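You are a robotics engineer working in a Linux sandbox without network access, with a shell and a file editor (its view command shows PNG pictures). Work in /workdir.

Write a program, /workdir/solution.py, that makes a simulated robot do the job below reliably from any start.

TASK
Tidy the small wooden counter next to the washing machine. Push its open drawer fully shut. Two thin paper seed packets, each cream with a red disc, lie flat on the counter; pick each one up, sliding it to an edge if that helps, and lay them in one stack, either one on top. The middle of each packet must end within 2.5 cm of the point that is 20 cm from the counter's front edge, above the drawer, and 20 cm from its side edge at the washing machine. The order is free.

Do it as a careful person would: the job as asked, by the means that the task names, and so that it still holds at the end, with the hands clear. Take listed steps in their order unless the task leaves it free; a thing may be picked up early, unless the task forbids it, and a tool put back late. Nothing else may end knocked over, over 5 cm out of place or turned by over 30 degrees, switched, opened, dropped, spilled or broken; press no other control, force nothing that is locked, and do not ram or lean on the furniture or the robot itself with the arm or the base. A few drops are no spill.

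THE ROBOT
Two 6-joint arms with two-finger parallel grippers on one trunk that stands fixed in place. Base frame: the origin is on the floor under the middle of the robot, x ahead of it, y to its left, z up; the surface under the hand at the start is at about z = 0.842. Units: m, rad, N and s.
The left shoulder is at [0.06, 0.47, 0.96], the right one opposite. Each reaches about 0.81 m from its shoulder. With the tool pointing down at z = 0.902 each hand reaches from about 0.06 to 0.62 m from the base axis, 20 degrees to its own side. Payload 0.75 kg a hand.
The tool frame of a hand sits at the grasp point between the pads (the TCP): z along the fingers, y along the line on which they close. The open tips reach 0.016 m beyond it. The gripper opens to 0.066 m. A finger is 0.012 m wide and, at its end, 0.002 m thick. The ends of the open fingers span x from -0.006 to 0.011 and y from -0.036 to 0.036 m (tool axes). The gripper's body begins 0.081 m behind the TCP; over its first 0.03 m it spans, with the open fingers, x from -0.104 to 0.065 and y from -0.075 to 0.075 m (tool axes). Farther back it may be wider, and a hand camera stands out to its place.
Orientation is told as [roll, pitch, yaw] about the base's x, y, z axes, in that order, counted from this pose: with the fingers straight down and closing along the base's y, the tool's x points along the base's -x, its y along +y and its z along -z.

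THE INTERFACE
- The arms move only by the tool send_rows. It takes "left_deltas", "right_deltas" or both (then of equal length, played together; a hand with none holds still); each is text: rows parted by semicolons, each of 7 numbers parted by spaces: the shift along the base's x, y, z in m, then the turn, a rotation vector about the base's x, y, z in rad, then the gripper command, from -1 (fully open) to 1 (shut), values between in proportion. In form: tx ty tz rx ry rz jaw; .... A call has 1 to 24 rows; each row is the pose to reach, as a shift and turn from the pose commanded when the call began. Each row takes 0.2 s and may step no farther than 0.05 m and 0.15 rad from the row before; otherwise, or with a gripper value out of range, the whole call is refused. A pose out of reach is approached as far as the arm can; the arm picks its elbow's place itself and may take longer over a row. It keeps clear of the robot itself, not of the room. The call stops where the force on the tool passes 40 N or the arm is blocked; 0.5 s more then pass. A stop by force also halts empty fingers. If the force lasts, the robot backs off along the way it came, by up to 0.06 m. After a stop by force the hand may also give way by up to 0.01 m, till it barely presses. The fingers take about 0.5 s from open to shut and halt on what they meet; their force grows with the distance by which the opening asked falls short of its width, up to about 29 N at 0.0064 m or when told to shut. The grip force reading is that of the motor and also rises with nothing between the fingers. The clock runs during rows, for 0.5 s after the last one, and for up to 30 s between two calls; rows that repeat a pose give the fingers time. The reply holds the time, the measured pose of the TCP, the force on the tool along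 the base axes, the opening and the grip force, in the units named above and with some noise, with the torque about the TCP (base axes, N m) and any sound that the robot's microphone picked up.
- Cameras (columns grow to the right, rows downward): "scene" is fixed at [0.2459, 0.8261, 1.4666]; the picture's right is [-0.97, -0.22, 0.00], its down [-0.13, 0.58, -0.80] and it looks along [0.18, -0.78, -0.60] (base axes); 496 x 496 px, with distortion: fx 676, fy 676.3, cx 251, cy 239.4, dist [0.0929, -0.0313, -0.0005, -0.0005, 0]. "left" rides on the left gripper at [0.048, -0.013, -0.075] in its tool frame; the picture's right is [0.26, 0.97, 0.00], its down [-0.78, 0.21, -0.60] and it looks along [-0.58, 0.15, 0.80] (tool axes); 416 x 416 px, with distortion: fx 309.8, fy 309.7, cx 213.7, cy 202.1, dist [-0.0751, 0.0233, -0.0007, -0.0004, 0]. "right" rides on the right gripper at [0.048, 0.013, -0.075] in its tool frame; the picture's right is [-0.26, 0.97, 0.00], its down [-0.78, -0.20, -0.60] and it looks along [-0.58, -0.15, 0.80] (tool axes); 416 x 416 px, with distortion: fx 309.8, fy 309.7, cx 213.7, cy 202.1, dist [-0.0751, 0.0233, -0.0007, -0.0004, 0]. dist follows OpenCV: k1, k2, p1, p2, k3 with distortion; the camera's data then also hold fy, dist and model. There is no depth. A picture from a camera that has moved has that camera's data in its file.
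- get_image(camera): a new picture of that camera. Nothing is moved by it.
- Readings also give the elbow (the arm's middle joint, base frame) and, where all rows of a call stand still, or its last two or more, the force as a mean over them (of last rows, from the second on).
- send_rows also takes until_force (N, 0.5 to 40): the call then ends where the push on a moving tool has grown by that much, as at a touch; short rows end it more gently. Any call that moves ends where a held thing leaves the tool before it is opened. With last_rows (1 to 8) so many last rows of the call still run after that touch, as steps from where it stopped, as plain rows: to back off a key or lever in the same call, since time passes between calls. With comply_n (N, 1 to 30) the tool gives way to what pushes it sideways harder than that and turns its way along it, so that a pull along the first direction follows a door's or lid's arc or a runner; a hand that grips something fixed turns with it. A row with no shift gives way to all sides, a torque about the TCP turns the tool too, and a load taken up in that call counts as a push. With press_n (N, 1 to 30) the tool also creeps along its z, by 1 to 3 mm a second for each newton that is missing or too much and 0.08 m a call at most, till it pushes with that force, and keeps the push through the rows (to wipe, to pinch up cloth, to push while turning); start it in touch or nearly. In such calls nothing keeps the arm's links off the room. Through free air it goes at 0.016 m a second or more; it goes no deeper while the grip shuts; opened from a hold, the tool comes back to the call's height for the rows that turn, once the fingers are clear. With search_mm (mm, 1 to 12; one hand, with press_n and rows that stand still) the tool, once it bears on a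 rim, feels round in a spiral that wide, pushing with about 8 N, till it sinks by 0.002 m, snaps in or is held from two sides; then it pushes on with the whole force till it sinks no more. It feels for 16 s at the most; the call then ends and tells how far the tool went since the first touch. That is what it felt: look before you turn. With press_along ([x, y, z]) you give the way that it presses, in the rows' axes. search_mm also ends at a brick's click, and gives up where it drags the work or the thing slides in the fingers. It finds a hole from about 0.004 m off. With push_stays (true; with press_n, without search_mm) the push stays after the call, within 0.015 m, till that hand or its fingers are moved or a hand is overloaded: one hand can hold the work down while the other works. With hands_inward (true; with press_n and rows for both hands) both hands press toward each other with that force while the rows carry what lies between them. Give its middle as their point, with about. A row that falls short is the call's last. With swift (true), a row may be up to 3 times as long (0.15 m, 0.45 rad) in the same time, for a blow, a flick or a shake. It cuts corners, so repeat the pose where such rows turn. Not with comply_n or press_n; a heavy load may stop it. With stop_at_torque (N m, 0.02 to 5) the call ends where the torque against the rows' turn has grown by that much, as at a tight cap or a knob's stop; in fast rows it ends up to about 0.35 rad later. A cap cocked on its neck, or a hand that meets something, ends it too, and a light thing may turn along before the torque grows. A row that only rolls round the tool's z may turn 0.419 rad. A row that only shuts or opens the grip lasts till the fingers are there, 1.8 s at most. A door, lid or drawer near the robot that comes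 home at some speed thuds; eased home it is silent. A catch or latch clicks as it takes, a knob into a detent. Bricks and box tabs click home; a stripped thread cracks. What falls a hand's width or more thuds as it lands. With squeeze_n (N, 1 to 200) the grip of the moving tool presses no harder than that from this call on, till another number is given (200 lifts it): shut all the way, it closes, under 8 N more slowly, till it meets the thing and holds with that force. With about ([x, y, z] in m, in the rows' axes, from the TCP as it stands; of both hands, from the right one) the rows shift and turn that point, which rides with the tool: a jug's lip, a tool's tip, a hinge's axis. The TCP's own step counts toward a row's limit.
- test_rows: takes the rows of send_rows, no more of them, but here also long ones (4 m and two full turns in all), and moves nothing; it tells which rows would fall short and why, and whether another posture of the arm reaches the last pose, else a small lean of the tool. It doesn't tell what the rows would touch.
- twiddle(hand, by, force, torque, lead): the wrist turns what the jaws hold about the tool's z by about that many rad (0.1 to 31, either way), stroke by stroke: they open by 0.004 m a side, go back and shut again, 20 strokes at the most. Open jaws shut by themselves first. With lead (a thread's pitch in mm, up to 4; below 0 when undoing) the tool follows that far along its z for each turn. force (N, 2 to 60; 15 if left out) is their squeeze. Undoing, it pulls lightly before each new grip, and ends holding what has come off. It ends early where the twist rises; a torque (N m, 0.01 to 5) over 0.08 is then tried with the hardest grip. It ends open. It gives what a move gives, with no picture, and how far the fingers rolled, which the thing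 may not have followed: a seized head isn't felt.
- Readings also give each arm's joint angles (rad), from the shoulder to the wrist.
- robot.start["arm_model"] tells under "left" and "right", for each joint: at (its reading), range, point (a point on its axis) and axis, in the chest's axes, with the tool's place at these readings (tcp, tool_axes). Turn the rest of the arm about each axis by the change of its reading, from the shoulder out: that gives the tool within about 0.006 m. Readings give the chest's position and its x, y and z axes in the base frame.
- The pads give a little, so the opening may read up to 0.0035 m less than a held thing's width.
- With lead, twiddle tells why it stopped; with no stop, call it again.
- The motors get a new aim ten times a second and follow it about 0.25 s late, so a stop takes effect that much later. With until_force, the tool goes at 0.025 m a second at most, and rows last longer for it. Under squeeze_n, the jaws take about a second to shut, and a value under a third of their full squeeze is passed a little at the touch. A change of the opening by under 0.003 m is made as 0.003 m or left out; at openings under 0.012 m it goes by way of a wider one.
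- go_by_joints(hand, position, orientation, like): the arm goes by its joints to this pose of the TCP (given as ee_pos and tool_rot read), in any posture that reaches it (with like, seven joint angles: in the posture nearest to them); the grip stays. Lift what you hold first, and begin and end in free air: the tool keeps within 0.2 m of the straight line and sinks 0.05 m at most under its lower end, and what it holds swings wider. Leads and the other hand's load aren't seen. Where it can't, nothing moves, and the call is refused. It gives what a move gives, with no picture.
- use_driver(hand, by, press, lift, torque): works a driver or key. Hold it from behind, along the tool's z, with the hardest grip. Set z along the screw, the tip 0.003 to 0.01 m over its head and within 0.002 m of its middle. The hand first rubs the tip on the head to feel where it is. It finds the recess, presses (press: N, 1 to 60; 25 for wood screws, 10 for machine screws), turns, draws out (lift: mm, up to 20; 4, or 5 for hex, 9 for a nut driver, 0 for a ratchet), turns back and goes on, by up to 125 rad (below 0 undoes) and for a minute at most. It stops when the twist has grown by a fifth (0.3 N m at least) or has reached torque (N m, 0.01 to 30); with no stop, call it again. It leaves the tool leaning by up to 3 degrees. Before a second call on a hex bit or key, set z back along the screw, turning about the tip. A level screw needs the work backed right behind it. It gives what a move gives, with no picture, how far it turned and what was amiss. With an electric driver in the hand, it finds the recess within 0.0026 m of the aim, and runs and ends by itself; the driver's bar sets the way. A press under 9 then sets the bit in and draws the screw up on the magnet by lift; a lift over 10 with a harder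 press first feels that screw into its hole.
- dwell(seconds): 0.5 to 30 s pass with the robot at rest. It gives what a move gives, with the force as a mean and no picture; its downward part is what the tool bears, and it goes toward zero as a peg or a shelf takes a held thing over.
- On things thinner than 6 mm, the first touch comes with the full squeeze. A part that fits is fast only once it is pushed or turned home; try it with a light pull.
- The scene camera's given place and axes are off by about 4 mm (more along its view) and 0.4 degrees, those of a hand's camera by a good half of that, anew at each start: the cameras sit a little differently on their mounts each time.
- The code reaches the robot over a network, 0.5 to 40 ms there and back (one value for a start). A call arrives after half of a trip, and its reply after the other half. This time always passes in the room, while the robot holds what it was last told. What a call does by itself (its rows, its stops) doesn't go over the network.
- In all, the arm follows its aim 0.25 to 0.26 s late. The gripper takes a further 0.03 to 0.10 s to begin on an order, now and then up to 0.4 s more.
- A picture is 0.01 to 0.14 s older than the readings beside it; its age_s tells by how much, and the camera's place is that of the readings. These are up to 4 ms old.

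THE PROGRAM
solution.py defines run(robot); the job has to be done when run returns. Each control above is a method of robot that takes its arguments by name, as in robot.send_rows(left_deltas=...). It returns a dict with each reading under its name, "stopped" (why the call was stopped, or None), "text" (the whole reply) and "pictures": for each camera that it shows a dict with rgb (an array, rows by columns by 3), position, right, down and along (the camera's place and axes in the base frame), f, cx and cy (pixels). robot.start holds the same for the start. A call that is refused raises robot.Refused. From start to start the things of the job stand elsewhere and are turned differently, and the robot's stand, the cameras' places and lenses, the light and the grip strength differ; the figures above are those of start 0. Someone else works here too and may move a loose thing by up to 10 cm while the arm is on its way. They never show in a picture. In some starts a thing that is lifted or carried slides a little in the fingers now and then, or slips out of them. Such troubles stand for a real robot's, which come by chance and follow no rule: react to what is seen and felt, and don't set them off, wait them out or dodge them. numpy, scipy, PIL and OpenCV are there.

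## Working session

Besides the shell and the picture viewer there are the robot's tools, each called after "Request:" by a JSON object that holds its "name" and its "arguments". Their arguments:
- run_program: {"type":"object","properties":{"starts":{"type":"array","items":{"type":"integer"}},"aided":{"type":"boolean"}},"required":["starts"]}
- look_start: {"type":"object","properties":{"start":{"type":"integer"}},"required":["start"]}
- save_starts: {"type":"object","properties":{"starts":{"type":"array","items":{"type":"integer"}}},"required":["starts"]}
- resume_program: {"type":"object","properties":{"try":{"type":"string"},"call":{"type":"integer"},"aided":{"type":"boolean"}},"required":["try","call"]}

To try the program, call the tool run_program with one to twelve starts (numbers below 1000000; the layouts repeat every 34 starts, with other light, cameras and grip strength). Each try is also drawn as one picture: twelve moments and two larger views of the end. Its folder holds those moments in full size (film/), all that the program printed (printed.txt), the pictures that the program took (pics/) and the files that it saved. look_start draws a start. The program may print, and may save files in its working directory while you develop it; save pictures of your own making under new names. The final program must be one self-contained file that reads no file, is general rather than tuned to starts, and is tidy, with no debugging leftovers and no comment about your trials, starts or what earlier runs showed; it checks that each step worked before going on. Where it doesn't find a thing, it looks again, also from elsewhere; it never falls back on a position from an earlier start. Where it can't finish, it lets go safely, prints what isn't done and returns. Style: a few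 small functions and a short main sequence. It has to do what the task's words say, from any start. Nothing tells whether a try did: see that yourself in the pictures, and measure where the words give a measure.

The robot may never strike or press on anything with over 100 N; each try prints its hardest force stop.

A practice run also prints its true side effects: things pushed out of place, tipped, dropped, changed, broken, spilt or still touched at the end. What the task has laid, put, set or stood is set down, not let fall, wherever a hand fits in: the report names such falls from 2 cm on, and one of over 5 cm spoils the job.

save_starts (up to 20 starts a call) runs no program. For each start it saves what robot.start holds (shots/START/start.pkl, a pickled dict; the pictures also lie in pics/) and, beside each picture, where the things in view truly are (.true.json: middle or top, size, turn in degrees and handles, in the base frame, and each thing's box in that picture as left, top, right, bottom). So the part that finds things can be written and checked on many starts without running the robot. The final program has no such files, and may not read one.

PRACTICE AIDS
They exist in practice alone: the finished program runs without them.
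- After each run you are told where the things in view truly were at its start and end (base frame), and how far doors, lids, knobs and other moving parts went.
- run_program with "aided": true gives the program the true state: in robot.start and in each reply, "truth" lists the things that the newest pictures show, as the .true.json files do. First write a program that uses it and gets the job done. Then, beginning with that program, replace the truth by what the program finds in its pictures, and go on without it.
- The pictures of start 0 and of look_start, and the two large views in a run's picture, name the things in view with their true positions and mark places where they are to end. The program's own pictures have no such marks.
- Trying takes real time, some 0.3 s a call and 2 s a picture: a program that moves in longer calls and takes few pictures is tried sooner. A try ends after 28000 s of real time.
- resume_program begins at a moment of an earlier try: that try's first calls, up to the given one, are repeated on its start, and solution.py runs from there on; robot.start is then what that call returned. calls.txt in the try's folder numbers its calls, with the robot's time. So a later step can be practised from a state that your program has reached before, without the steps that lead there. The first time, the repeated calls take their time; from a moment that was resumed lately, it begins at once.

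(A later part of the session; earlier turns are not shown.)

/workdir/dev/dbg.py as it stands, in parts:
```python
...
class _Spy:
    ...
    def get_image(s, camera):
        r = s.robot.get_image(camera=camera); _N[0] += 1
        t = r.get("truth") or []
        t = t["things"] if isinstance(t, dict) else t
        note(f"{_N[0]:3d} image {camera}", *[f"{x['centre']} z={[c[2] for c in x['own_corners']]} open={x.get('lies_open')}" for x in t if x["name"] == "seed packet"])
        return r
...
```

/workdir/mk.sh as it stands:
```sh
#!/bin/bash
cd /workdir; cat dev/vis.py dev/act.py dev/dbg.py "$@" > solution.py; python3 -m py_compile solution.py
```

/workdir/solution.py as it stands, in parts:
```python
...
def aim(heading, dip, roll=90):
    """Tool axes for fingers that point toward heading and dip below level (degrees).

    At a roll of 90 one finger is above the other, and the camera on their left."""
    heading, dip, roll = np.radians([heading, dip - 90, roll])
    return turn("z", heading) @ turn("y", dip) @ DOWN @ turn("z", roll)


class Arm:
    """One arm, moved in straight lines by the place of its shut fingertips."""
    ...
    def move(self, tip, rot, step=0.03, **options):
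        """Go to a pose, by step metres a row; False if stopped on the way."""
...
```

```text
truly, at the start (base frame, m): soap cupboard drawer middle [0.47, -0.02, 0.735], slid to 0.12 (shut 0.0, open 0.336); seed packet middle [0.53, 0.23, 0.856], its own corners [[0.575, 0.199, 0.855], [0.575, 0.259, 0.855], [0.486, 0.261, 0.855], [0.485, 0.201, 0.855]], 100% lying open; folding top top [0.65, -0.02, 0.855], turned -90.0 degrees; seed packet middle [0.52, -0.01, 0.856], its own corners [[0.563, -0.042, 0.855], [0.567, 0.017, 0.855], [0.477, 0.023, 0.855], [0.473, -0.037, 0.855]], 100% lying open; second peg jaw middle [0.439, -0.218, 0.869], turned to -0.0 degrees (shut 0.0, open 9.0); wooden clothes peg middle [0.439, -0.216, 0.862], turned -110.0 degrees; third peg jaw middle [0.471, -0.197, 0.869], turned to -0.0 degrees (shut 0.0, open 9.0); blue clothes peg middle [0.471, -0.199, 0.862], turned 79.0 degrees; seventh peg jaw middle [0.478, -0.25, 0.869], turned to -0.0 degrees (shut 0.0, open 9.0); sixth peg jaw middle [0.513, -0.21, 0.869], turned to -0.0 degrees (shut 0.0, open 9.0); wooden clothes peg middle [0.477, -0.252, 0.862], turned 57.0 degrees; red clothes peg middle [0.513, -0.212, 0.862], turned 104.0 degrees; ninth peg jaw middle [0.53, -0.207, 0.869], turned to -0.0 degrees (shut 0.0, open 9.0); peg basket middle [0.518, -0.23, 0.88], turned -87.0 degrees; wooden clothes peg middle [0.53, -0.205, 0.862], turned -77.0 degrees; fifth peg jaw middle [0.518, -0.271, 0.869], turned to -0.0 degrees (shut 0.0, open 9.0)
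truly, at the end (base frame, m): soap cupboard drawer middle [0.59, -0.02, 0.735], slid to -0.0 (shut 0.0, open 0.336); seed packet middle [0.62, 0.124, 0.856], its own corners [[0.663, 0.092, 0.855], [0.666, 0.152, 0.855], [0.576, 0.156, 0.855], [0.573, 0.096, 0.855]], 100% lying open; folding top top [0.65, -0.02, 0.855], turned -90.0 degrees; seed packet middle [0.619, 0.126, 0.856], its own corners [[0.663, 0.094, 0.856], [0.666, 0.154, 0.855], [0.576, 0.158, 0.855], [0.573, 0.098, 0.856]], 100% lying open; second peg jaw middle [0.439, -0.218, 0.869], turned to -0.0 degrees (shut 0.0, open 9.0); wooden clothes peg middle [0.439, -0.216, 0.862], turned -110.0 degrees; third peg jaw middle [0.471, -0.197, 0.869], turned to -0.0 degrees (shut 0.0, open 9.0); seventh peg jaw middle [0.478, -0.25, 0.869], turned to -0.0 degrees (shut 0.0, open 9.0); wooden clothes peg middle [0.477, -0.252, 0.862], turned 57.0 degrees; sixth peg jaw middle [0.513, -0.21, 0.869], turned to -0.0 degrees (shut 0.0, open 9.0); peg basket middle [0.518, -0.23, 0.88], turned -87.0 degrees; fifth peg jaw middle [0.518, -0.271, 0.869], turned to -0.0 degrees (shut 0.0, open 9.0); yellow clothes peg middle [0.52, -0.272, 0.862], turned 164.0 degrees; ninth peg jaw middle [0.53, -0.207, 0.869], turned to -0.0 degrees (shut 0.0, open 9.0); washing machine start button middle [0.334, 0.395, 0.76], slid to -0.0 (shut 0.0, open 0.002); first peg jaw middle [0.563, -0.247, 0.869], turned to -0.0 degrees (shut 0.0, open 9.0)
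truly, parts that move: soap cupboard drawer slides from 0 (shut) to 336 (open) mm: 120 at the start, -0 to 120 on the way, -0 at the end; second peg jaw turns from 0 (shut) to 9 (open) degrees: -0 at the start, -0 to -0 on the way, -0 at the end; third peg jaw turns from 0 (shut) to 9 (open) degrees: -0 at the start, -0 to -0 on the way, -0 at the end; seventh peg jaw turns from 0 (shut) to 9 (open) degrees: -0 at the start, -0 to -0 on the way, -0 at the end; sixth peg jaw turns from 0 (shut) to 9 (open) degrees: -0 at the start, -0 to -0 on the way, -0 at the end; ninth peg jaw turns from 0 (shut) to 9 (open) degrees: -0 at the start, -0 to -0 on the way, -0 at the end; fifth peg jaw turns from 0 (shut) to 9 (open) degrees: -0 at the start, -0 to -0 on the way, -0 at the end; washing machine start button slides from 0 (shut) to 2 (open) mm: -0 at the start, -0 to -0 on the way, -0 at the end
Done: the drawer is shut and the seed packets lie stacked at the goal.

start 809671: the program ran to its end; ended at 153 s after 78 calls; force stops 1, the hardest at 42 N; side effects: none; picture: runs/029_start809671/film.png
truly, at the start (base frame, m): soap cupboard drawer middle [0.47, -0.02, 0.735], slid to 0.12 (shut 0.0, open 0.336); seed packet middle [0.53, 0.23, 0.856], its own corners [[0.575, 0.199, 0.855], [0.575, 0.259, 0.855], [0.486, 0.261, 0.855], [0.485, 0.201, 0.855]], 100% lying open; folding top top [0.65, -0.02, 0.855], turned -90.0 degrees; seed packet middle [0.52, -0.01, 0.856], its own corners [[0.563, -0.042, 0.855], [0.567, 0.017, 0.855], [0.477, 0.023, 0.855], [0.473, -0.037, 0.855]], 100% lying open; second peg jaw middle [0.551, -0.151, 0.869], turned to -0.0 degrees (shut 0.0, open 9.0); wooden clothes peg middle [0.551, -0.149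, 0.862], turned -110.0 degrees; third peg jaw middle [0.583, -0.13, 0.869], turned to -0.0 degrees (shut 0.0, open 9.0); blue clothes peg middle [0.583, -0.132, 0.862], turned 79.0 degrees; laundry soap bar middle [0.37, -0.155, 0.724], turned -86.0 degrees; laundry soap bar middle [0.371, -0.059, 0.724], turned -94.0 degrees; laundry soap bar middle [0.371, 0.133, 0.724], turned -87.0 degrees; seventh peg jaw middle [0.59, -0.183, 0.869], turned to -0.0 degrees (shut 0.0, open 9.0); wooden clothes peg middle [0.589, -0.185, 0.862], turned 57.0 degrees; laundry soap bar middle [0.369, 0.037, 0.724], turned -86.0 degrees; laundry soap bar middle [0.371, 0.231, 0.724], turned -88.0 degrees; sixth peg jaw middle [0.625, -0.143, 0.869], turned to -0.0 degrees (shut 0.0, open 9.0)
truly, at the end (base frame, m): soap cupboard drawer middle [0.59, -0.02, 0.735], slid to -0.0 (shut 0.0, open 0.336); seed packet middle [0.621, 0.123, 0.856], its own corners [[0.666, 0.093, 0.855], [0.667, 0.152, 0.855], [0.577, 0.154, 0.855], [0.576, 0.094, 0.855]], 100% lying open; folding top top [0.65, -0.02, 0.855], turned -90.0 degrees; seed packet middle [0.621, 0.127, 0.856], its own corners [[0.666, 0.098, 0.856], [0.665, 0.158, 0.855], [0.575, 0.157, 0.855], [0.576, 0.097, 0.855]], 100% lying open; second peg jaw middle [0.551, -0.151, 0.869], turned to -0.0 degrees (shut 0.0, open 9.0); wooden clothes peg middle [0.551, -0.149, 0.862], turned -110.0 degrees; seventh peg jaw middle [0.59, -0.183, 0.869], turned to -0.0 degrees (shut 0.0, open 9.0); third peg jaw middle [0.583, -0.13, 0.869], turned to -0.0 degrees (shut 0.0, open 9.0); blue clothes peg middle [0.583, -0.132, 0.862], turned 79.0 degrees; sixth peg jaw middle [0.625, -0.143, 0.869], turned to -0.0 degrees (shut 0.0, open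 9.0); fifth peg jaw middle [0.63, -0.204, 0.869], turned to -0.0 degrees (shut 0.0, open 9.0); red clothes peg middle [0.625, -0.145, 0.862], turned 104.0 degrees; peg basket middle [0.63, -0.163, 0.88], turned -87.0 degrees; ninth peg jaw middle [0.642, -0.14, 0.869], turned to -0.0 degrees (shut 0.0, open 9.0); wooden clothes peg middle [0.642, -0.138, 0.862], turned -77.0 degrees
truly, parts that move: soap cupboard drawer slides from 0 (shut) to 336 (open) mm: 120 at the start, -0 to 120 on the way, -0 at the end; second peg jaw turns from 0 (shut) to 9 (open) degrees: -0 at the start, -0 to -0 on the way, -0 at the end; third peg jaw turns from 0 (shut) to 9 (open) degrees: -0 at the start, -0 to -0 on the way, -0 at the end; seventh peg jaw turns from 0 (shut) to 9 (open) degrees: -0 at the start, -0 to -0 on the way, -0 at the end; sixth peg jaw turns from 0 (shut) to 9 (open) degrees: -0 at the start, -0 to -0 on the way, -0 at the end; soap cupboard left door turns from 0 (shut) to 92 (open) degrees: 0 at the start, 0 to 0 on the way, 0 at the end; fifth peg jaw turns from 0 (shut) to 9 (open) degrees: -0 at the start, -0 to -0 on the way, -0 at the end; ninth peg jaw turns from 0 (shut) to 9 (open) degrees: -0 at the start, -0 to -0 on the way, -0 at the end
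Done: the drawer is shut and the seed packets lie stacked at the goal.

start 816269: the program ran to its end; ended at 152 s after 75 calls; force stops 1, the hardest at 40 N; side effects: none; picture: runs/029_start816269/film.png
truly, at the start (base frame, m): soap cupboard drawer middle [0.47, -0.02, 0.735], slid to 0.12 (shut 0.0, open 0.336); seed packet middle [0.53, 0.23, 0.856], its own corners [[0.575, 0.199, 0.855], [0.576, 0.259, 0.855], [0.486, 0.261, 0.855], [0.485, 0.201, 0.855]], 100% lying open; folding top top [0.65, -0.02, 0.855], turned -90.0 degrees; seed packet middle [0.52, -0.01, 0.856], its own corners [[0.563, -0.042, 0.855], [0.567, 0.017, 0.855], [0.477, 0.022, 0.855], [0.473, -0.037, 0.855]], 100% lying open; laundry soap bar middle [0.37, -0.155, 0.724], turned -86.0 degrees; laundry soap bar middle [0.371, -0.059, 0.724], turned -94.0 degrees; laundry soap bar middle [0.371, 0.133, 0.724], turned -88.0 degrees; laundry soap bar middle [0.369, 0.037, 0.724], turned -86.0 degrees; laundry soap bar middle [0.371, 0.231, 0.724], turned -88.0 degrees; washing machine start button middle [0.334, 0.395, 0.76], slid to -0.0 (shut 0.0, open 0.002)
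truly, at the end (base frame, m): soap cupboard drawer middle [0.59, -0.02, 0.735], slid to -0.0 (shut 0.0, open 0.336); seed packet middle [0.619, 0.119, 0.856], its own corners [[0.664, 0.09, 0.855], [0.664, 0.15, 0.855], [0.574, 0.149, 0.855], [0.574, 0.089, 0.855]], 100% lying open; folding top top [0.65, -0.02, 0.855], turned -90.0 degrees; seed packet middle [0.621, 0.118, 0.856], its own corners [[0.665, 0.087, 0.855], [0.666, 0.147, 0.856], [0.576, 0.148, 0.856], [0.575, 0.088, 0.855]], 100% lying open
truly, parts that move: soap cupboard drawer slides from 0 (shut) to 336 (open) mm: 120 at the start, -0 to 120 on the way, -0 at the end; washing machine start button slides from 0 (shut) to 2 (open) mm: -0 at the start, -0 to -0 on the way, -0 at the end; washing machine power button slides from 0 (shut) to 2 (open) mm: -0 at the start, -0 to -0 on the way, -0 at the end; soap cupboard left door turns from 0 (shut) to 92 (open) degrees: 0 at the start, 0 to 0 on the way, 0 at the end; third peg jaw turns from 0 (shut) to 9 (open) degrees: -0 at the start, -0 to -0 on the way, -0 at the end; second peg jaw turns from 0 (shut) to 9 (open) degrees: -0 at the start, -0 to -0 on the way, -0 at the end; sixth peg jaw turns from 0 (shut) to 9 (open) degrees: -0 at the start, -0 to -0 on the way, -0 at the end; ninth peg jaw turns from 0 (shut) to 9 (open) degrees: -0 at the start, -0 to -0 on the way, -0 at the end
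Done: the drawer is shut and the seed packets lie stacked at the goal.

start 819568: the program ran to its end; ended at 173 s after 91 calls; force stops 1, the hardest at 50 N; side effects: none; picture: runs/029_start819568/film.png
truly, at the start (base frame, m): soap cupboard drawer middle [0.52, -0.02, 0.735], slid to 0.12 (shut 0.0, open 0.336); seed packet middle [0.58, 0.23, 0.856], its own corners [[0.625, 0.199, 0.855], [0.625, 0.259, 0.855], [0.536, 0.261, 0.855], [0.535, 0.201, 0.855]], 100% lying open; folding top top [0.7, -0.02, 0.855], turned -90.0 degrees; seed packet middle [0.57, -0.01, 0.856], its own corners [[0.613, -0.042, 0.855], [0.617, 0.017, 0.855], [0.527, 0.023, 0.855], [0.523, -0.037, 0.855]], 100% lying open; laundry soap bar middle [0.421, -0.059, 0.724], turned -94.0 degrees; laundry soap bar middle [0.42, -0.155, 0.724], turned -86.0 degrees; laundry soap bar middle [0.421, 0.133, 0.724], turned -87.0 degrees; laundry soap bar middle [0.421, 0.231, 0.724], turned -88.0 degrees; laundry soap bar middle [0.419, 0.037, 0.724], turned -86.0 degrees; washing machine start button middle [0.384, 0.395, 0.76], slid to -0.0 (shut 0.0, open 0.002)
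truly, at the end (base frame, m): soap cupboard drawer middle [0.64, -0.02, 0.735], slid to 0.0 (shut 0.0, open 0.336); seed packet middle [0.667, 0.125, 0.856], its own corners [[0.713, 0.096, 0.855], [0.711, 0.156, 0.855], [0.621, 0.153, 0.855], [0.623, 0.093, 0.855]], 100% lying open; folding top top [0.7, -0.02, 0.855], turned -90.0 degrees; seed packet middle [0.663, 0.123, 0.856], its own corners [[0.708, 0.093, 0.855], [0.707, 0.153, 0.856], [0.618, 0.153, 0.855], [0.618, 0.093, 0.855]], 100% lying open
truly, parts that move: soap cupboard drawer slides from 0 (shut) to 336 (open) mm: 120 at the start, -0 to 120 on the way, 0 at the end; washing machine start button slides from 0 (shut) to 2 (open) mm: -0 at the start, -0 to -0 on the way, -0 at the end; washing machine power button slides from 0 (shut) to 2 (open) mm: -0 at the start, -0 to -0 on the way, -0 at the end; soap cupboard left door turns from 0 (shut) to 92 (open) degrees: 0 at the start, 0 to 0 on the way, 0 at the end; third peg jaw turns from 0 (shut) to 9 (open) degrees: -0 at the start, -0 to -0 on the way, -0 at the end; second peg jaw turns from 0 (shut) to 9 (open) degrees: -0 at the start, -0 to -0 on the way, -0 at the end; sixth peg jaw turns from 0 (shut) to 9 (open) degrees: -0 at the start, -0 to -0 on the way, -0 at the end; ninth peg jaw turns from 0 (shut) to 9 (open) degrees: -0 at the start, -0 to -0 on the way, -0 at the end
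Done: the drawer is shut and the seed packets lie stacked at the goal.

start 714000: the program ran to its end; ended at 152 s after 77 calls; force stops 1, the hardest at 50 N; side effects: none; picture: runs/029_start714000/film.png
truly, at the start (base frame, m): soap cupboard drawer middle [0.47, 0.03, 0.735], slid to 0.12 (shut 0.0, open 0.336); seed packet middle [0.53, 0.28, 0.856], its own corners [[0.575, 0.249, 0.855], [0.575, 0.309, 0.855], [0.486, 0.311, 0.855], [0.485, 0.251, 0.855]], 100% lying open; folding top top [0.65, 0.03, 0.855], turned -90.0 degrees; seed packet middle [0.52, 0.04, 0.856], its own corners [[0.563, 0.008, 0.855], [0.567, 0.067, 0.855], [0.477, 0.073, 0.855], [0.473, 0.013, 0.855]], 100% lying open; laundry soap bar middle [0.37, -0.105, 0.724], turned -86.0 degrees; laundry soap bar middle [0.371, -0.009, 0.724], turned -94.0 degrees; laundry soap bar middle [0.369, 0.087, 0.724], turned -86.0 degrees; second peg jaw middle [0.657, -0.168, 0.869], turned to -0.0 degrees (shut 0.0, open 9.0); wooden clothes peg middle [0.657, -0.166, 0.862], turned -110.0 degrees; laundry soap bar middle [0.371, 0.183, 0.724], turned -87.0 degrees; third peg jaw middle [0.689, -0.147, 0.869], turned to -0.0 degrees (shut 0.0, open 9.0); blue clothes peg middle [0.689, -0.149, 0.862], turned 79.0 degrees; laundry soap bar middle [0.371, 0.281, 0.724], turned -88.0 degrees; seventh peg jaw middle [0.696, -0.2, 0.869], turned to -0.0 degrees (shut 0.0, open 9.0); wooden clothes peg middle [0.695, -0.202, 0.862], turned 57.0 degrees; sixth peg jaw middle [0.731, -0.16, 0.869], turned to -0.0 degrees (shut 0.0, open 9.0)
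truly, at the end (base frame, m): soap cupboard drawer middle [0.59, 0.03, 0.735], slid to -0.0 (shut 0.0, open 0.336); seed packet middle [0.625, 0.173, 0.856], its own corners [[0.668, 0.14, 0.855], [0.671, 0.2, 0.855], [0.582, 0.206, 0.855], [0.578, 0.146, 0.855]], 100% lying open; folding top top [0.65, 0.03, 0.855], turned -90.0 degrees; seed packet middle [0.619, 0.173, 0.856], its own corners [[0.663, 0.141, 0.855], [0.666, 0.201, 0.856], [0.576, 0.205, 0.855], [0.573, 0.146, 0.855]], 100% lying open; second peg jaw middle [0.657, -0.168, 0.869], turned to -0.0 degrees (shut 0.0, open 9.0); wooden clothes peg middle [0.657, -0.166, 0.862], turned -110.0 degrees
truly, parts that move: soap cupboard drawer slides from 0 (shut) to 336 (open) mm: 120 at the start, -0 to 120 on the way, -0 at the end; second peg jaw turns from 0 (shut) to 9 (open) degrees: -0 at the start, -0 to -0 on the way, -0 at the end; third peg jaw turns from 0 (shut) to 9 (open) degrees: -0 at the start, -0 to -0 on the way, -0 at the end; seventh peg jaw turns from 0 (shut) to 9 (open) degrees: -0 at the start, -0 to -0 on the way, -0 at the end; sixth peg jaw turns from 0 (shut) to 9 (open) degrees: -0 at the start, -0 to -0 on the way, -0 at the end; washing machine start button slides from 0 (shut) to 2 (open) mm: -0 at the start, -0 to -0 on the way, -0 at the end; ninth peg jaw turns from 0 (shut) to 9 (open) degrees: -0 at the start, -0 to -0 on the way, -0 at the end
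Done: the drawer is shut and the seed packets lie stacked at the goal.

start 727196: the program ran to its end; ended at 158 s after 82 calls; force stops 1, the hardest at 41 N; side effects: none; picture: runs/029_start727196/film.png
truly, at the start (base frame, m): soap cupboard drawer middle [0.47, 0.03, 0.735], slid to 0.12 (shut 0.0, open 0.336); seed packet middle [0.53, 0.28, 0.856], its own corners [[0.575, 0.249, 0.855], [0.575, 0.309, 0.855], [0.486, 0.311, 0.855], [0.485, 0.251, 0.855]], 100% lying open; folding top top [0.65, 0.03, 0.855], turned -90.0 degrees; seed packet middle [0.52, 0.04, 0.856], its own corners [[0.563, 0.008, 0.855], [0.567, 0.067, 0.855], [0.477, 0.073, 0.855], [0.473, 0.013, 0.855]], 100% lying open; second peg jaw middle [0.466, -0.168, 0.869], turned to -0.0 degrees (shut 0.0, open 9.0); wooden clothes peg middle [0.466, -0.166, 0.862], turned -110.0 degrees; third peg jaw middle [0.498, -0.147, 0.869], turned to -0.0 degrees (shut 0.0, open 9.0); blue clothes peg middle [0.498, -0.149, 0.862], turned 79.0 degrees; seventh peg jaw middle [0.505, -0.2, 0.869], turned to -0.0 degrees (shut 0.0, open 9.0); wooden clothes peg middle [0.504, -0.202, 0.862], turned 57.0 degrees; sixth peg jaw middle [0.54, -0.16, 0.869], turned to -0.0 degrees (shut 0.0, open 9.0); red clothes peg middle [0.54, -0.162, 0.862], turned 104.0 degrees; peg basket middle [0.545, -0.18, 0.88], turned -87.0 degrees; laundry soap bar middle [0.37, -0.105, 0.724], turned -86.0 degrees; ninth peg jaw middle [0.557, -0.157, 0.869], turned to -0.0 degrees (shut 0.0, open 9.0); wooden clothes peg middle [0.557, -0.155, 0.862], turned -77.0 degrees
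truly, at the end (base frame, m): soap cupboard drawer middle [0.59, 0.03, 0.735], slid to -0.0 (shut 0.0, open 0.336); seed packet middle [0.621, 0.173, 0.856], its own corners [[0.666, 0.143, 0.855], [0.666, 0.203, 0.855], [0.576, 0.204, 0.855], [0.576, 0.144, 0.855]], 100% lying open; folding top top [0.65, 0.03, 0.855], turned -90.0 degrees; seed packet middle [0.617, 0.177, 0.856], its own corners [[0.661, 0.145, 0.856], [0.662, 0.205, 0.855], [0.572, 0.208, 0.855], [0.571, 0.148, 0.855]], 100% lying open; second peg jaw middle [0.466, -0.168, 0.869], turned to -0.0 degrees (shut 0.0, open 9.0); wooden clothes peg middle [0.466, -0.166, 0.862], turned -110.0 degrees; third peg jaw middle [0.498, -0.147, 0.869], turned to -0.0 degrees (shut 0.0, open 9.0); seventh peg jaw middle [0.505, -0.2, 0.869], turned to -0.0 degrees (shut 0.0, open 9.0); blue clothes peg middle [0.498, -0.149, 0.862], turned 79.0 degrees; sixth peg jaw middle [0.54, -0.16, 0.869], turned to -0.0 degrees (shut 0.0, open 9.0); fifth peg jaw middle [0.545, -0.221, 0.869], turned to -0.0 degrees (shut 0.0, open 9.0); red clothes peg middle [0.54, -0.162, 0.862], turned 104.0 degrees; peg basket middle [0.545, -0.18, 0.88], turned -87.0 degrees; yellow clothes peg middle [0.547, -0.222, 0.862], turned 164.0 degrees; ninth peg jaw middle [0.557, -0.157, 0.869], turned to -0.0 degrees (shut 0.0, open 9.0); wooden clothes peg middle [0.557, -0.155, 0.862], turned -77.0 degrees
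truly, parts that move: soap cupboard drawer slides from 0 (shut) to 336 (open) mm: 120 at the start, -0 to 120 on the way, -0 at the end; second peg jaw turns from 0 (shut) to 9 (open) degrees: -0 at the start, -0 to -0 on the way, -0 at the end; third peg jaw turns from 0 (shut) to 9 (open) degrees: -0 at the start, -0 to -0 on the way, -0 at the end; seventh peg jaw turns from 0 (shut) to 9 (open) degrees: -0 at the start, -0 to -0 on the way, -0 at the end; sixth peg jaw turns from 0 (shut) to 9 (open) degrees: -0 at the start, -0 to -0 on the way, -0 at the end; ninth peg jaw turns from 0 (shut) to 9 (open) degrees: -0 at the start, -0 to -0 on the way, -0 at the end; fifth peg jaw turns from 0 (shut) to 9 (open) degrees: -0 at the start, -0 to -0 on the way, -0 at the end; washing machine start button slides from 0 (shut) to 2 (open) mm: -0 at the start, -0 to -0 on the way, -0 at the end
Done: the drawer is shut and the seed packets lie stacked at the goal.
```

View /workdir/runs/029_start796475/film.png

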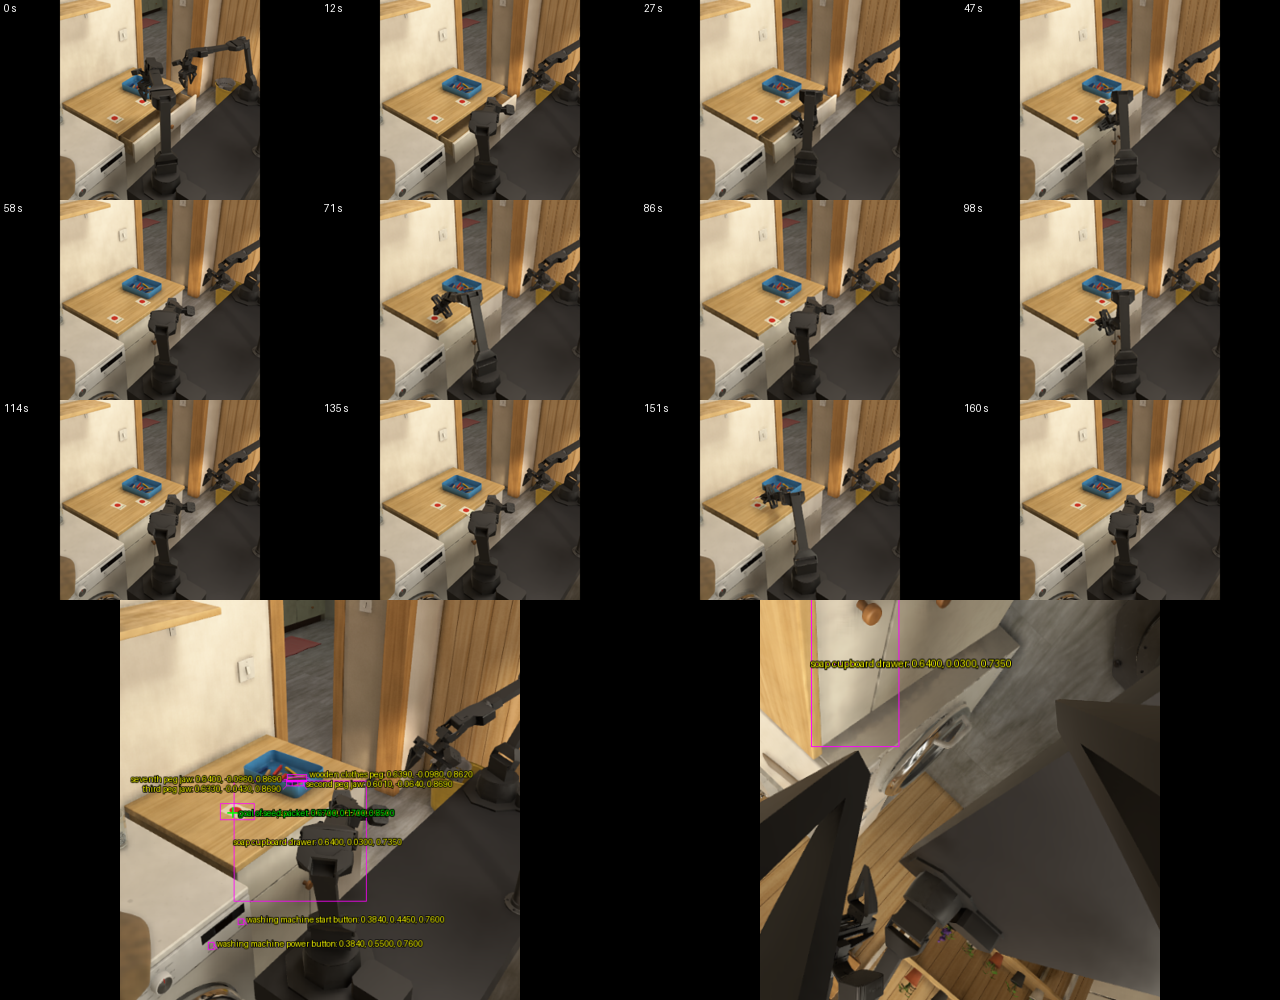

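```bash
cd /workdir && tail -22 runs/029_start796475/calls.txt; ls runs/029_start796475/pics | grep png | tail -8
```

```text
63 124.4 s send_rows
64 128.8 s send_rows
65 129.8 s send_rows
66 131.3 s send_rows
67 132.4 s send_rows
68 134.8 s send_rows
69 134.8 s get_image
70 137.8 s send_rows
71 138.7 s send_rows
72 138.7 s get_image
73 140.1 s send_rows
74 142.1 s send_rows
75 144.2 s send_rows
76 145.7 s send_rows
77 147.8 s send_rows
78 150.6 s send_rows
79 152.5 s send_rows
80 153.8 s send_rows
81 155.9 s send_rows
82 157.4 s send_rows
83 160.4 s send_rows
84 160.4 s get_image
039_left.png
051_scene.png
054_left.png
073_scene.png
076_left.png
087_scene.png
090_left.png
105_scene.png
```

```bash
cd /workdir && cat > dev/x12.py <<'EOF'
def run(robot):
    arm = Arm(robot, "left")
    arm.move(np.array([0.60, 0.17, 0.95]), aim(0, 45), 0.04)
    arm.move(np.array([0.61, 0.17, 0.91]), aim(0, 40), 0.02)
    r = robot.get_image(camera="left")
    t = r.get("truth") or []
    t = t["things"] if isinstance(t, dict) else t
    for x in t:
        if x["name"] == "seed packet":
            print(x["centre"], x["own_corners"])
EOF
cat dev/final_v4.py dev/x12.py > solution.py
```

```text
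(no output)
```

Request:
{"name": "resume_program", "arguments": {"try": "029_start796475", "call": 84, "aided": true}}

```text
start 796475: the program ran to its end; ended at 164 s after 3 calls; force stops 1, the hardest at 40 N; side effects: none; picture: runs/030_start796475/film.png
truly, at the start (base frame, m): soap cupboard drawer middle [0.52, 0.03, 0.735], slid to 0.12 (shut 0.0, open 0.336); seed packet middle [0.58, 0.28, 0.856], its own corners [[0.625, 0.249, 0.855], [0.625, 0.309, 0.855], [0.536, 0.311, 0.855], [0.535, 0.251, 0.855]], 100% lying open; folding top top [0.7, 0.03, 0.855], turned -90.0 degrees; seed packet middle [0.57, 0.04, 0.856], its own corners [[0.613, 0.008, 0.855], [0.617, 0.067, 0.855], [0.527, 0.073, 0.855], [0.523, 0.013, 0.855]], 100% lying open; laundry soap bar middle [0.42, -0.105, 0.724], turned -86.0 degrees; laundry soap bar middle [0.421, -0.009, 0.724], turned -94.0 degrees; seventh peg jaw middle [0.64, -0.096, 0.869], turned to -0.0 degrees (shut 0.0, open 9.0); third peg jaw middle [0.633, -0.043, 0.869], turned to -0.0 degrees (shut 0.0, open 9.0); wooden clothes peg middle [0.639, -0.098, 0.862], turned 57.0 degrees; blue clothes peg middle [0.633, -0.045, 0.862], turned 79.0 degrees; laundry soap bar middle [0.421, 0.183, 0.724], turned -87.0 degrees; laundry soap bar middle [0.421, 0.281, 0.724], turned -88.0 degrees; laundry soap bar middle [0.419, 0.087, 0.724], turned -86.0 degrees; sixth peg jaw middle [0.675, -0.056, 0.869], turned to -0.0 degrees (shut 0.0, open 9.0); fifth peg jaw middle [0.68, -0.117, 0.869], turned to -0.0 degrees (shut 0.0, open 9.0); red clothes peg middle [0.675, -0.058, 0.862], turned 104.0 degrees
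truly, at the end (base frame, m): soap cupboard drawer middle [0.64, 0.03, 0.735], slid to -0.0 (shut 0.0, open 0.336); seed packet middle [0.666, 0.17, 0.856], its own corners [[0.714, 0.143, 0.855], [0.709, 0.203, 0.855], [0.619, 0.196, 0.855], [0.624, 0.136, 0.855]], 100% lying open; folding top top [0.7, 0.03, 0.855], turned -90.0 degrees; seed packet middle [0.666, 0.168, 0.856], its own corners [[0.713, 0.141, 0.855], [0.709, 0.201, 0.855], [0.62, 0.195, 0.855], [0.623, 0.136, 0.855]], 100% lying open; peg basket middle [0.68, -0.076, 0.88], turned -87.0 degrees; seventh peg jaw middle [0.64, -0.096, 0.869], turned to -0.0 degrees (shut 0.0, open 9.0); first peg jaw middle [0.725, -0.093, 0.869], turned to -0.0 degrees (shut 0.0, open 9.0); red clothes peg middle [0.726, -0.095, 0.862], turned 109.0 degrees; fifth peg jaw middle [0.68, -0.117, 0.869], turned to -0.0 degrees (shut 0.0, open 9.0); washing machine start button middle [0.384, 0.445, 0.76], slid to -0.0 (shut 0.0, open 0.002); washing powder glass middle [0.82, 0.5, 0.903], turned -90.0 degrees
truly, parts that move: soap cupboard drawer slides from 0 (shut) to 336 (open) mm: 120 at the start, -0 to 120 on the way, -0 at the end; seventh peg jaw turns from 0 (shut) to 9 (open) degrees: -0 at the start, -0 to -0 on the way, -0 at the end; third peg jaw turns from 0 (shut) to 9 (open) degrees: -0 at the start, -0 to -0 on the way, -0 at the end; sixth peg jaw turns from 0 (shut) to 9 (open) degrees: -0 at the start, -0 to -0 on the way, -0 at the end; fifth peg jaw turns from 0 (shut) to 9 (open) degrees: -0 at the start, -0 to -0 on the way, -0 at the end; washing machine start button slides from 0 (shut) to 2 (open) mm: -0 at the start, -0 to -0 on the way, -0 at the end; washing machine power button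 slides from 0 (shut) to 2 (open) mm: -0 at the start, -0 to -0 on the way, -0 at the end; soap cupboard left door turns from 0 (shut) to 92 (open) degrees: 0 at the start, 0 to 0 on the way, 0 at the end
[0.666, 0.17, 0.856] [[0.714, 0.143, 0.855], [0.709, 0.203, 0.855], [0.619, 0.196, 0.855], [0.624, 0.136, 0.855]]
[0.666, 0.168, 0.856] [[0.713, 0.141, 0.855], [0.709, 0.201, 0.855], [0.62, 0.195, 0.855], [0.623, 0.136, 0.855]]
```

```bash
cd /workdir && cp dev/final_v4.py solution.py && ls runs/030*/pics
```

```text
108_scene.json
108_scene.png
111_left.json
111_left.png
```

```bash
cd /workdir && cat dev/mkx.py; cat dev/scen.py | head -120
```

```text
import pickle,sys
# usage: mkx.py start:scenario ...  -> dev/x9.py
T={tuple(round(float(v),2) for v in pickle.load(open(f'/workdir/shots/{a.split(":")[0]}/start.pkl','rb'))['right_ee_pos'])+tuple(round(float(v),2) for v in pickle.load(open(f'/workdir/shots/{a.split(":")[0]}/start.pkl','rb'))['left_ee_pos']):a.split(':')[1] for a in sys.argv[1:]}
open('/workdir/dev/x9.py','w').write(f"_T={T!r}\n"+open('/workdir/dev/scen.py').read())
def _scen(robot):
    v = np.r_[robot.start["right_ee_pos"], robot.start["left_ee_pos"]]
    return min(_T.items(), key=lambda kv: np.linalg.norm(v - kv[0]))[1]
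def _put(arm, counter, frm, to, spin=0, rim=False):
    for _ in range(4):
        p = min(survey(arm, False), key=lambda p: apart(p.pos, on_counter(counter, *frm)))
        g = 0 * UP
        if rim:
            l = ((arm.pivots[0] - p.pos) @ p.rot)[:2]; g = p.rot[:, :2] @ np.clip(0.07 * l / np.linalg.norm(l), 0.012 - HALF, HALF - 0.012)
        slide(arm, p, on_counter(counter, *to), np.radians(spin), g)
        if arm.jaw == SHUT: break
    note("note ^^ staged")
_stack, _lay, _fpk, _ff, _run0 = stack_packets, lay_down, find_packets, find_front, _run
_S = {"lays": 0}
P1, P2 = (0.11, -0.09), (0.10, -0.33)
def stack_packets(arm, counter):
    s = _S["s"]
    if s == "far": _put(arm, counter, P2, (0.15, -0.36), 0); _put(arm, counter, (0.15, -0.36), (0.18, -0.385), 0, True)
    if s == "rot":
        _put(arm, counter, P1, (0.12, -0.11), 40); _put(arm, counter, (0.12, -0.11), (0.10, -0.12), 40); _put(arm, counter, P2, (0.09, -0.30), 50)
    if s == "rot2":
        _put(arm, counter, P1, (0.06, -0.11), -40); _put(arm, counter, P2, (0.07, -0.25), -30); _put(arm, counter, (0.07, -0.25), (0.08, -0.26), -35)
    if s == "edges": _put(arm, counter, P1, (0.17, -0.04), 0); _put(arm, counter, P2, (0.048, -0.40), 0)
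    if s == "neargoal": _put(arm, counter, P1, (0.17, -0.165), 0); _put(arm, counter, P2, (0.155, -0.255), 0)
    _stack(arm, counter)
def lay_down(arm, goal, counter):
    s = _S["s"]; _S["lays"] += 1; n = _S["lays"]
    along, heading = counter.rot[:, 0], np.degrees(yaw_of(counter.rot))
    drop = {("slip", 1): 0.0, ("slip", 3): 0.75, ("slip2", 1): 0.5, ("slip2", 3): 0.88, ("slip3", 2): 0.6}.get((s, n))
    if drop is not None:
        rest = goal + arm.bias - (BITE + 0.004) * along
        arm.move(arm.tip + 0.035 * along + 0.042 * UP, aim(heading, 24), 0.01)
        if drop: arm.move(arm.tip + drop * (rest + 0.008 * along + 0.056 * UP - arm.tip), aim(heading, 24), 0.02)
        arm.holding = False; arm.set_down(arm.tip); note("note ^^ dropped"); return
    off = {("off", 1): [0.015, -0.012, 0], ("off", 2): [0, 0.03, 0], ("off2", 2): [0.024, -0.004, 0], ("behind", 1): [0, 0, 0]}.get((s, n), 0 * UP)
    _lay(arm, goal + off, counter)
    if s == "behind" and n == 1:
        _put(arm, counter, P2, (BRINK, -0.27), 3); _put(arm, counter, GOAL, (0.285, -0.19), 0, True)
def find_packets(view, free=False):
    out = _fpk(view, free)
    if _S["s"] == "blind" and not free:
        out = [p for p in out if depth_and_side(_C["counter"], p.pos)[1] > -0.31]
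    if _S["s"] == "gone":
        out = [p for p in out if depth_and_side(_C["counter"], p.pos)[1] > -0.25]
    return out
def find_front(view, drawer):
    if _S["s"] == "blind" and view.origin[2] > 1.3 and _N[0] < 10: return None
    return _ff(view, drawer)
def _run(robot):
    _S["s"] = _scen(robot); note("counter scenario", _S["s"]); _run0(robot)
```

```bash
cd /workdir && sed -i 's/arm.tip + 0.035 \* along + 0.042 \* UP, aim(heading, 24), 0.01/arm.tip + 0.04 * along + 0.056 * UP, aim(heading, 24), 0.01/' dev/scen.py && python3 dev/mkx.py 3:slip 8:slip2 14:slip3 30:off && ./mk.sh dev/x9.py
```

```text
(no output)
```

Request:
{"name": "run_program", "arguments": {"starts": [3,8,14,30], "aided": true}}

```text
start 3: the program ran to its end; ended at 250 s after 136 calls; force stops 1, the hardest at 45 N; side effects: none; picture: runs/031_start3/film.png
truly, at the start (base frame, m): soap cupboard drawer middle [0.47, -0.02, 0.735], slid to 0.12 (shut 0.0, open 0.336); seed packet middle [0.53, 0.23, 0.856], its own corners [[0.575, 0.199, 0.855], [0.576, 0.259, 0.855], [0.486, 0.261, 0.855], [0.485, 0.201, 0.855]], 100% lying open; folding top top [0.65, -0.02, 0.855], turned -90.0 degrees; seed packet middle [0.52, -0.01, 0.856], its own corners [[0.563, -0.042, 0.855], [0.567, 0.017, 0.855], [0.477, 0.022, 0.855], [0.473, -0.037, 0.855]], 100% lying open; laundry soap bar middle [0.371, 0.133, 0.724], turned -88.0 degrees; laundry soap bar middle [0.371, 0.231, 0.724], turned -88.0 degrees; laundry soap bar middle [0.369, 0.037, 0.724], turned -86.0 degrees; laundry soap bar middle [0.37, -0.155, 0.724], turned -86.0 degrees; laundry soap bar middle [0.371, -0.059, 0.724], turned -94.0 degrees; washing machine start button middle [0.334, 0.395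, 0.76], slid to -0.0 (shut 0.0, open 0.002)
truly, at the end (base frame, m): soap cupboard drawer middle [0.59, -0.02, 0.735], slid to -0.0 (shut 0.0, open 0.336); seed packet middle [0.625, 0.124, 0.856], its own corners [[0.667, 0.091, 0.855], [0.672, 0.15, 0.855], [0.582, 0.157, 0.855], [0.578, 0.098, 0.855]], 100% lying open; folding top top [0.65, -0.02, 0.855], turned -90.0 degrees; seed packet middle [0.621, 0.126, 0.856], its own corners [[0.665, 0.095, 0.856], [0.667, 0.155, 0.855], [0.577, 0.157, 0.855], [0.575, 0.097, 0.855]], 100% lying open; second peg jaw middle [0.667, -0.218, 0.869], turned to -0.0 degrees (shut 0.0, open 9.0)
truly, parts that move: soap cupboard drawer slides from 0 (shut) to 336 (open) mm: 120 at the start, -0 to 120 on the way, -0 at the end; washing machine start button slides from 0 (shut) to 2 (open) mm: -0 at the start, -0 to -0 on the way, -0 at the end; second peg jaw turns from 0 (shut) to 9 (open) degrees: -0 at the start, -0 to -0 on the way, -0 at the end; third peg jaw turns from 0 (shut) to 9 (open) degrees: -0 at the start, -0 to -0 on the way, -0 at the end; sixth peg jaw turns from 0 (shut) to 9 (open) degrees: -0 at the start, -0 to -0 on the way, -0 at the end; ninth peg jaw turns from 0 (shut) to 9 (open) degrees: -0 at the start, -0 to -0 on the way, -0 at the end; seventh peg jaw turns from 0 (shut) to 9 (open) degrees: -0 at the start, -0 to -0 on the way, -0 at the end
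Done: the drawer is shut and the seed packets lie stacked at the goal.

start 8: the program ran to its end; ended at 211 s after 118 calls; force stops 1, the hardest at 54 N; side effects: none; picture: runs/031_start8/film.png
truly, at the start (base frame, m): soap cupboard drawer middle [0.52, 0.03, 0.735], slid to 0.12 (shut 0.0, open 0.336); seed packet middle [0.58, 0.28, 0.856], its own corners [[0.625, 0.249, 0.855], [0.626, 0.309, 0.855], [0.536, 0.311, 0.855], [0.535, 0.251, 0.855]], 100% lying open; folding top top [0.7, 0.03, 0.855], turned -90.0 degrees; seed packet middle [0.57, 0.04, 0.856], its own corners [[0.613, 0.008, 0.855], [0.617, 0.067, 0.855], [0.527, 0.072, 0.855], [0.523, 0.013, 0.855]], 100% lying open; laundry soap bar middle [0.42, -0.105, 0.724], turned -86.0 degrees; laundry soap bar middle [0.421, -0.009, 0.724], turned -94.0 degrees; laundry soap bar middle [0.419, 0.087, 0.724], turned -86.0 degrees; laundry soap bar middle [0.421, 0.183, 0.724], turned -88.0 degrees; laundry soap bar middle [0.421, 0.281, 0.724], turned -88.0 degrees; second peg jaw middle [0.745, -0.168, 0.869], turned to -0.0 degrees (shut 0.0, open 9.0); wooden clothes peg middle [0.745, -0.166, 0.862], turned -110.0 degrees; washing machine start button middle [0.384, 0.445, 0.76], slid to -0.0 (shut 0.0, open 0.002)
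truly, at the end (base frame, m): soap cupboard drawer middle [0.64, 0.03, 0.735], slid to -0.0 (shut 0.0, open 0.336); seed packet middle [0.671, 0.179, 0.856], its own corners [[0.715, 0.148, 0.855], [0.716, 0.208, 0.855], [0.626, 0.21, 0.855], [0.625, 0.15, 0.855]], 100% lying open; folding top top [0.7, 0.03, 0.855], turned -90.0 degrees; seed packet middle [0.663, 0.17, 0.856], its own corners [[0.708, 0.14, 0.855], [0.709, 0.2, 0.856], [0.619, 0.201, 0.855], [0.618, 0.141, 0.855]], 100% lying open
truly, parts that move: soap cupboard drawer slides from 0 (shut) to 336 (open) mm: 120 at the start, -0 to 120 on the way, -0 at the end; second peg jaw turns from 0 (shut) to 9 (open) degrees: -0 at the start, -0 to -0 on the way, -0 at the end; washing machine start button slides from 0 (shut) to 2 (open) mm: -0 at the start, -0 to -0 on the way, -0 at the end; washing machine power button slides from 0 (shut) to 2 (open) mm: -0 at the start, -0 to -0 on the way, -0 at the end; soap cupboard left door turns from 0 (shut) to 92 (open) degrees: 0 at the start, 0 to 0 on the way, 0 at the end; third peg jaw turns from 0 (shut) to 9 (open) degrees: -0 at the start, -0 to -0 on the way, -0 at the end; sixth peg jaw turns from 0 (shut) to 9 (open) degrees: -0 at the start, -0 to -0 on the way, -0 at the end; ninth peg jaw turns from 0 (shut) to 9 (open) degrees: -0 at the start, -0 to -0 on the way, -0 at the end
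Done: the drawer is shut and the seed packets lie stacked at the goal.

start 14: the program ran to its end; ended at 218 s after 117 calls; force stops 1, the hardest at 52 N; side effects: none; picture: runs/031_start14/film.png
truly, at the start (base frame, m): soap cupboard drawer middle [0.47, -0.02, 0.735], slid to 0.12 (shut 0.0, open 0.336); seed packet middle [0.53, 0.23, 0.856], its own corners [[0.575, 0.199, 0.855], [0.576, 0.259, 0.855], [0.486, 0.261, 0.855], [0.485, 0.201, 0.855]], 100% lying open; folding top top [0.65, -0.02, 0.855], turned -90.0 degrees; seed packet middle [0.52, -0.01, 0.856], its own corners [[0.563, -0.042, 0.855], [0.567, 0.017, 0.855], [0.477, 0.022, 0.855], [0.473, -0.037, 0.855]], 100% lying open; second peg jaw middle [0.484, -0.218, 0.869], turned to -0.0 degrees (shut 0.0, open 9.0); wooden clothes peg middle [0.484, -0.216, 0.862], turned -110.0 degrees; third peg jaw middle [0.516, -0.197, 0.869], turned to -0.0 degrees (shut 0.0, open 9.0); blue clothes peg middle [0.516, -0.199, 0.862], turned 79.0 degrees; laundry soap bar middle [0.371, 0.133, 0.724], turned -88.0 degrees; laundry soap bar middle [0.371, 0.231, 0.724], turned -88.0 degrees; laundry soap bar middle [0.371, -0.059, 0.724], turned -94.0 degrees; laundry soap bar middle [0.369, 0.037, 0.724], turned -86.0 degrees; seventh peg jaw middle [0.523, -0.25, 0.869], turned to -0.0 degrees (shut 0.0, open 9.0); wooden clothes peg middle [0.522, -0.252, 0.862], turned 57.0 degrees; laundry soap bar middle [0.37, -0.155, 0.724], turned -86.0 degrees; sixth peg jaw middle [0.558, -0.21, 0.869], turned to -0.0 degrees (shut 0.0, open 9.0)
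truly, at the end (base frame, m): soap cupboard drawer middle [0.59, -0.02, 0.735], slid to -0.0 (shut 0.0, open 0.336); seed packet middle [0.623, 0.123, 0.856], its own corners [[0.669, 0.094, 0.855], [0.668, 0.154, 0.855], [0.578, 0.153, 0.855], [0.579, 0.093, 0.855]], 100% lying open; folding top top [0.65, -0.02, 0.855], turned -90.0 degrees; seed packet middle [0.619, 0.124, 0.856], its own corners [[0.664, 0.094, 0.855], [0.664, 0.153, 0.856], [0.574, 0.154, 0.855], [0.574, 0.094, 0.855]], 100% lying open; second peg jaw middle [0.484, -0.218, 0.869], turned to -0.0 degrees (shut 0.0, open 9.0); wooden clothes peg middle [0.484, -0.216, 0.862], turned -110.0 degrees; third peg jaw middle [0.516, -0.197, 0.869], turned to -0.0 degrees (shut 0.0, open 9.0); seventh peg jaw middle [0.523, -0.25, 0.869], turned to -0.0 degrees (shut 0.0, open 9.0); wooden clothes peg middle [0.522, -0.252, 0.862], turned 57.0 degrees; sixth peg jaw middle [0.558, -0.21, 0.869], turned to -0.0 degrees (shut 0.0, open 9.0); red clothes peg middle [0.558, -0.213, 0.862], turned 104.0 degrees; peg basket middle [0.563, -0.23, 0.88], turned -87.0 degrees; fifth peg jaw middle [0.563, -0.271, 0.869], turned to -0.0 degrees (shut 0.0, open 9.0); yellow clothes peg middle [0.565, -0.272, 0.862], turned 164.0 degrees; ninth peg jaw middle [0.575, -0.207, 0.869], turned to -0.0 degrees (shut 0.0, open 9.0); wooden clothes peg middle [0.575, -0.205, 0.862], turned -77.0 degrees
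truly, parts that move: soap cupboard drawer slides from 0 (shut) to 336 (open) mm: 120 at the start, -0 to 120 on the way, -0 at the end; second peg jaw turns from 0 (shut) to 9 (open) degrees: -0 at the start, -0 to -0 on the way, -0 at the end; third peg jaw turns from 0 (shut) to 9 (open) degrees: -0 at the start, -0 to -0 on the way, -0 at the end; seventh peg jaw turns from 0 (shut) to 9 (open) degrees: -0 at the start, -0 to -0 on the way, -0 at the end; sixth peg jaw turns from 0 (shut) to 9 (open) degrees: -0 at the start, -0 to -0 on the way, -0 at the end; washing machine start button slides from 0 (shut) to 2 (open) mm: -0 at the start, -0 to -0 on the way, -0 at the end; fifth peg jaw turns from 0 (shut) to 9 (open) degrees: -0 at the start, -0 to -0 on the way, -0 at the end; ninth peg jaw turns from 0 (shut) to 9 (open) degrees: -0 at the start, -0 to -0 on the way, -0 at the end
Done: the drawer is shut and the seed packets lie stacked at the goal.

start 30: the program ran to its end; ended at 489 s after 306 calls; force stops 1, the hardest at 40 N; side effects: none; picture: runs/031_start30/film.png
truly, at the start (base frame, m): soap cupboard drawer middle [0.52, -0.02, 0.735], slid to 0.12 (shut 0.0, open 0.336); seed packet middle [0.58, 0.23, 0.856], its own corners [[0.625, 0.199, 0.855], [0.625, 0.259, 0.855], [0.536, 0.261, 0.855], [0.535, 0.201, 0.855]], 100% lying open; folding top top [0.7, -0.02, 0.855], turned -90.0 degrees; seed packet middle [0.57, -0.01, 0.856], its own corners [[0.613, -0.042, 0.855], [0.617, 0.017, 0.855], [0.527, 0.023, 0.855], [0.523, -0.037, 0.855]], 100% lying open; second peg jaw middle [0.537, -0.218, 0.869], turned to -0.0 degrees (shut 0.0, open 9.0); third peg jaw middle [0.569, -0.197, 0.869], turned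 to -0.0 degrees (shut 0.0, open 9.0); blue clothes peg middle [0.569, -0.199, 0.862], turned 79.0 degrees; laundry soap bar middle [0.42, -0.155, 0.724], turned -86.0 degrees; laundry soap bar middle [0.421, -0.059, 0.724], turned -94.0 degrees; seventh peg jaw middle [0.576, -0.25, 0.869], turned to -0.0 degrees (shut 0.0, open 9.0); wooden clothes peg middle [0.575, -0.252, 0.862], turned 57.0 degrees; sixth peg jaw middle [0.611, -0.21, 0.869], turned to -0.0 degrees (shut 0.0, open 9.0); red clothes peg middle [0.611, -0.212, 0.862], turned 104.0 degrees; laundry soap bar middle [0.421, 0.133, 0.724], turned -87.0 degrees; peg basket middle [0.616, -0.23, 0.88], turned -87.0 degrees; ninth peg jaw middle [0.628, -0.207, 0.869], turned to -0.0 degrees (shut 0.0, open 9.0)
truly, at the end (base frame, m): soap cupboard drawer middle [0.64, -0.02, 0.735], slid to -0.0 (shut 0.0, open 0.336); seed packet middle [0.558, 0.12, 0.856], its own corners [[0.604, 0.091, 0.855], [0.602, 0.151, 0.855], [0.513, 0.149, 0.855], [0.514, 0.089, 0.855]], 100% lying open; folding top top [0.7, -0.02, 0.855], turned -90.0 degrees; seed packet middle [0.555, 0.143, 0.856], its own corners [[0.6, 0.112, 0.856], [0.6, 0.172, 0.855], [0.511, 0.173, 0.855], [0.51, 0.113, 0.855]], 100% lying open; second peg jaw middle [0.537, -0.218, 0.869], turned to -0.0 degrees (shut 0.0, open 9.0); third peg jaw middle [0.569, -0.197, 0.869], turned to -0.0 degrees (shut 0.0, open 9.0); seventh peg jaw middle [0.576, -0.25, 0.869], turned to -0.0 degrees (shut 0.0, open 9.0); wooden clothes peg middle [0.575, -0.252, 0.862], turned 57.0 degrees; sixth peg jaw middle [0.611, -0.21, 0.869], turned to -0.0 degrees (shut 0.0, open 9.0); peg basket middle [0.616, -0.23, 0.88], turned -87.0 degrees; fifth peg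 jaw middle [0.616, -0.271, 0.869], turned to -0.0 degrees (shut 0.0, open 9.0); yellow clothes peg middle [0.618, -0.272, 0.862], turned 164.0 degrees; ninth peg jaw middle [0.628, -0.207, 0.869], turned to -0.0 degrees (shut 0.0, open 9.0); first peg jaw middle [0.661, -0.247, 0.869], turned to -0.0 degrees (shut 0.0, open 9.0); red clothes peg middle [0.662, -0.249, 0.862], turned 109.0 degrees
truly, parts that move: soap cupboard drawer slides from 0 (shut) to 336 (open) mm: 120 at the start, -0 to 120 on the way, -0 at the end; second peg jaw turns from 0 (shut) to 9 (open) degrees: -0 at the start, -0 to -0 on the way, -0 at the end; third peg jaw turns from 0 (shut) to 9 (open) degrees: -0 at the start, -0 to -0 on the way, -0 at the end; seventh peg jaw turns from 0 (shut) to 9 (open) degrees: -0 at the start, -0 to -0 on the way, -0 at the end; sixth peg jaw turns from 0 (shut) to 9 (open) degrees: -0 at the start, -0 to -0 on the way, -0 at the end; ninth peg jaw turns from 0 (shut) to 9 (open) degrees: -0 at the start, -0 to -0 on the way, -0 at the end; washing machine start button slides from 0 (shut) to 2 (open) mm: -0 at the start, -0 to -0 on the way, -0 at the end; fifth peg jaw turns from 0 (shut) to 9 (open) degrees: -0 at the start, -0 to -0 on the way, -0 at the end
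Not done: stacking the seed packets (the packets do not come to lie in one stack at the goal).
```

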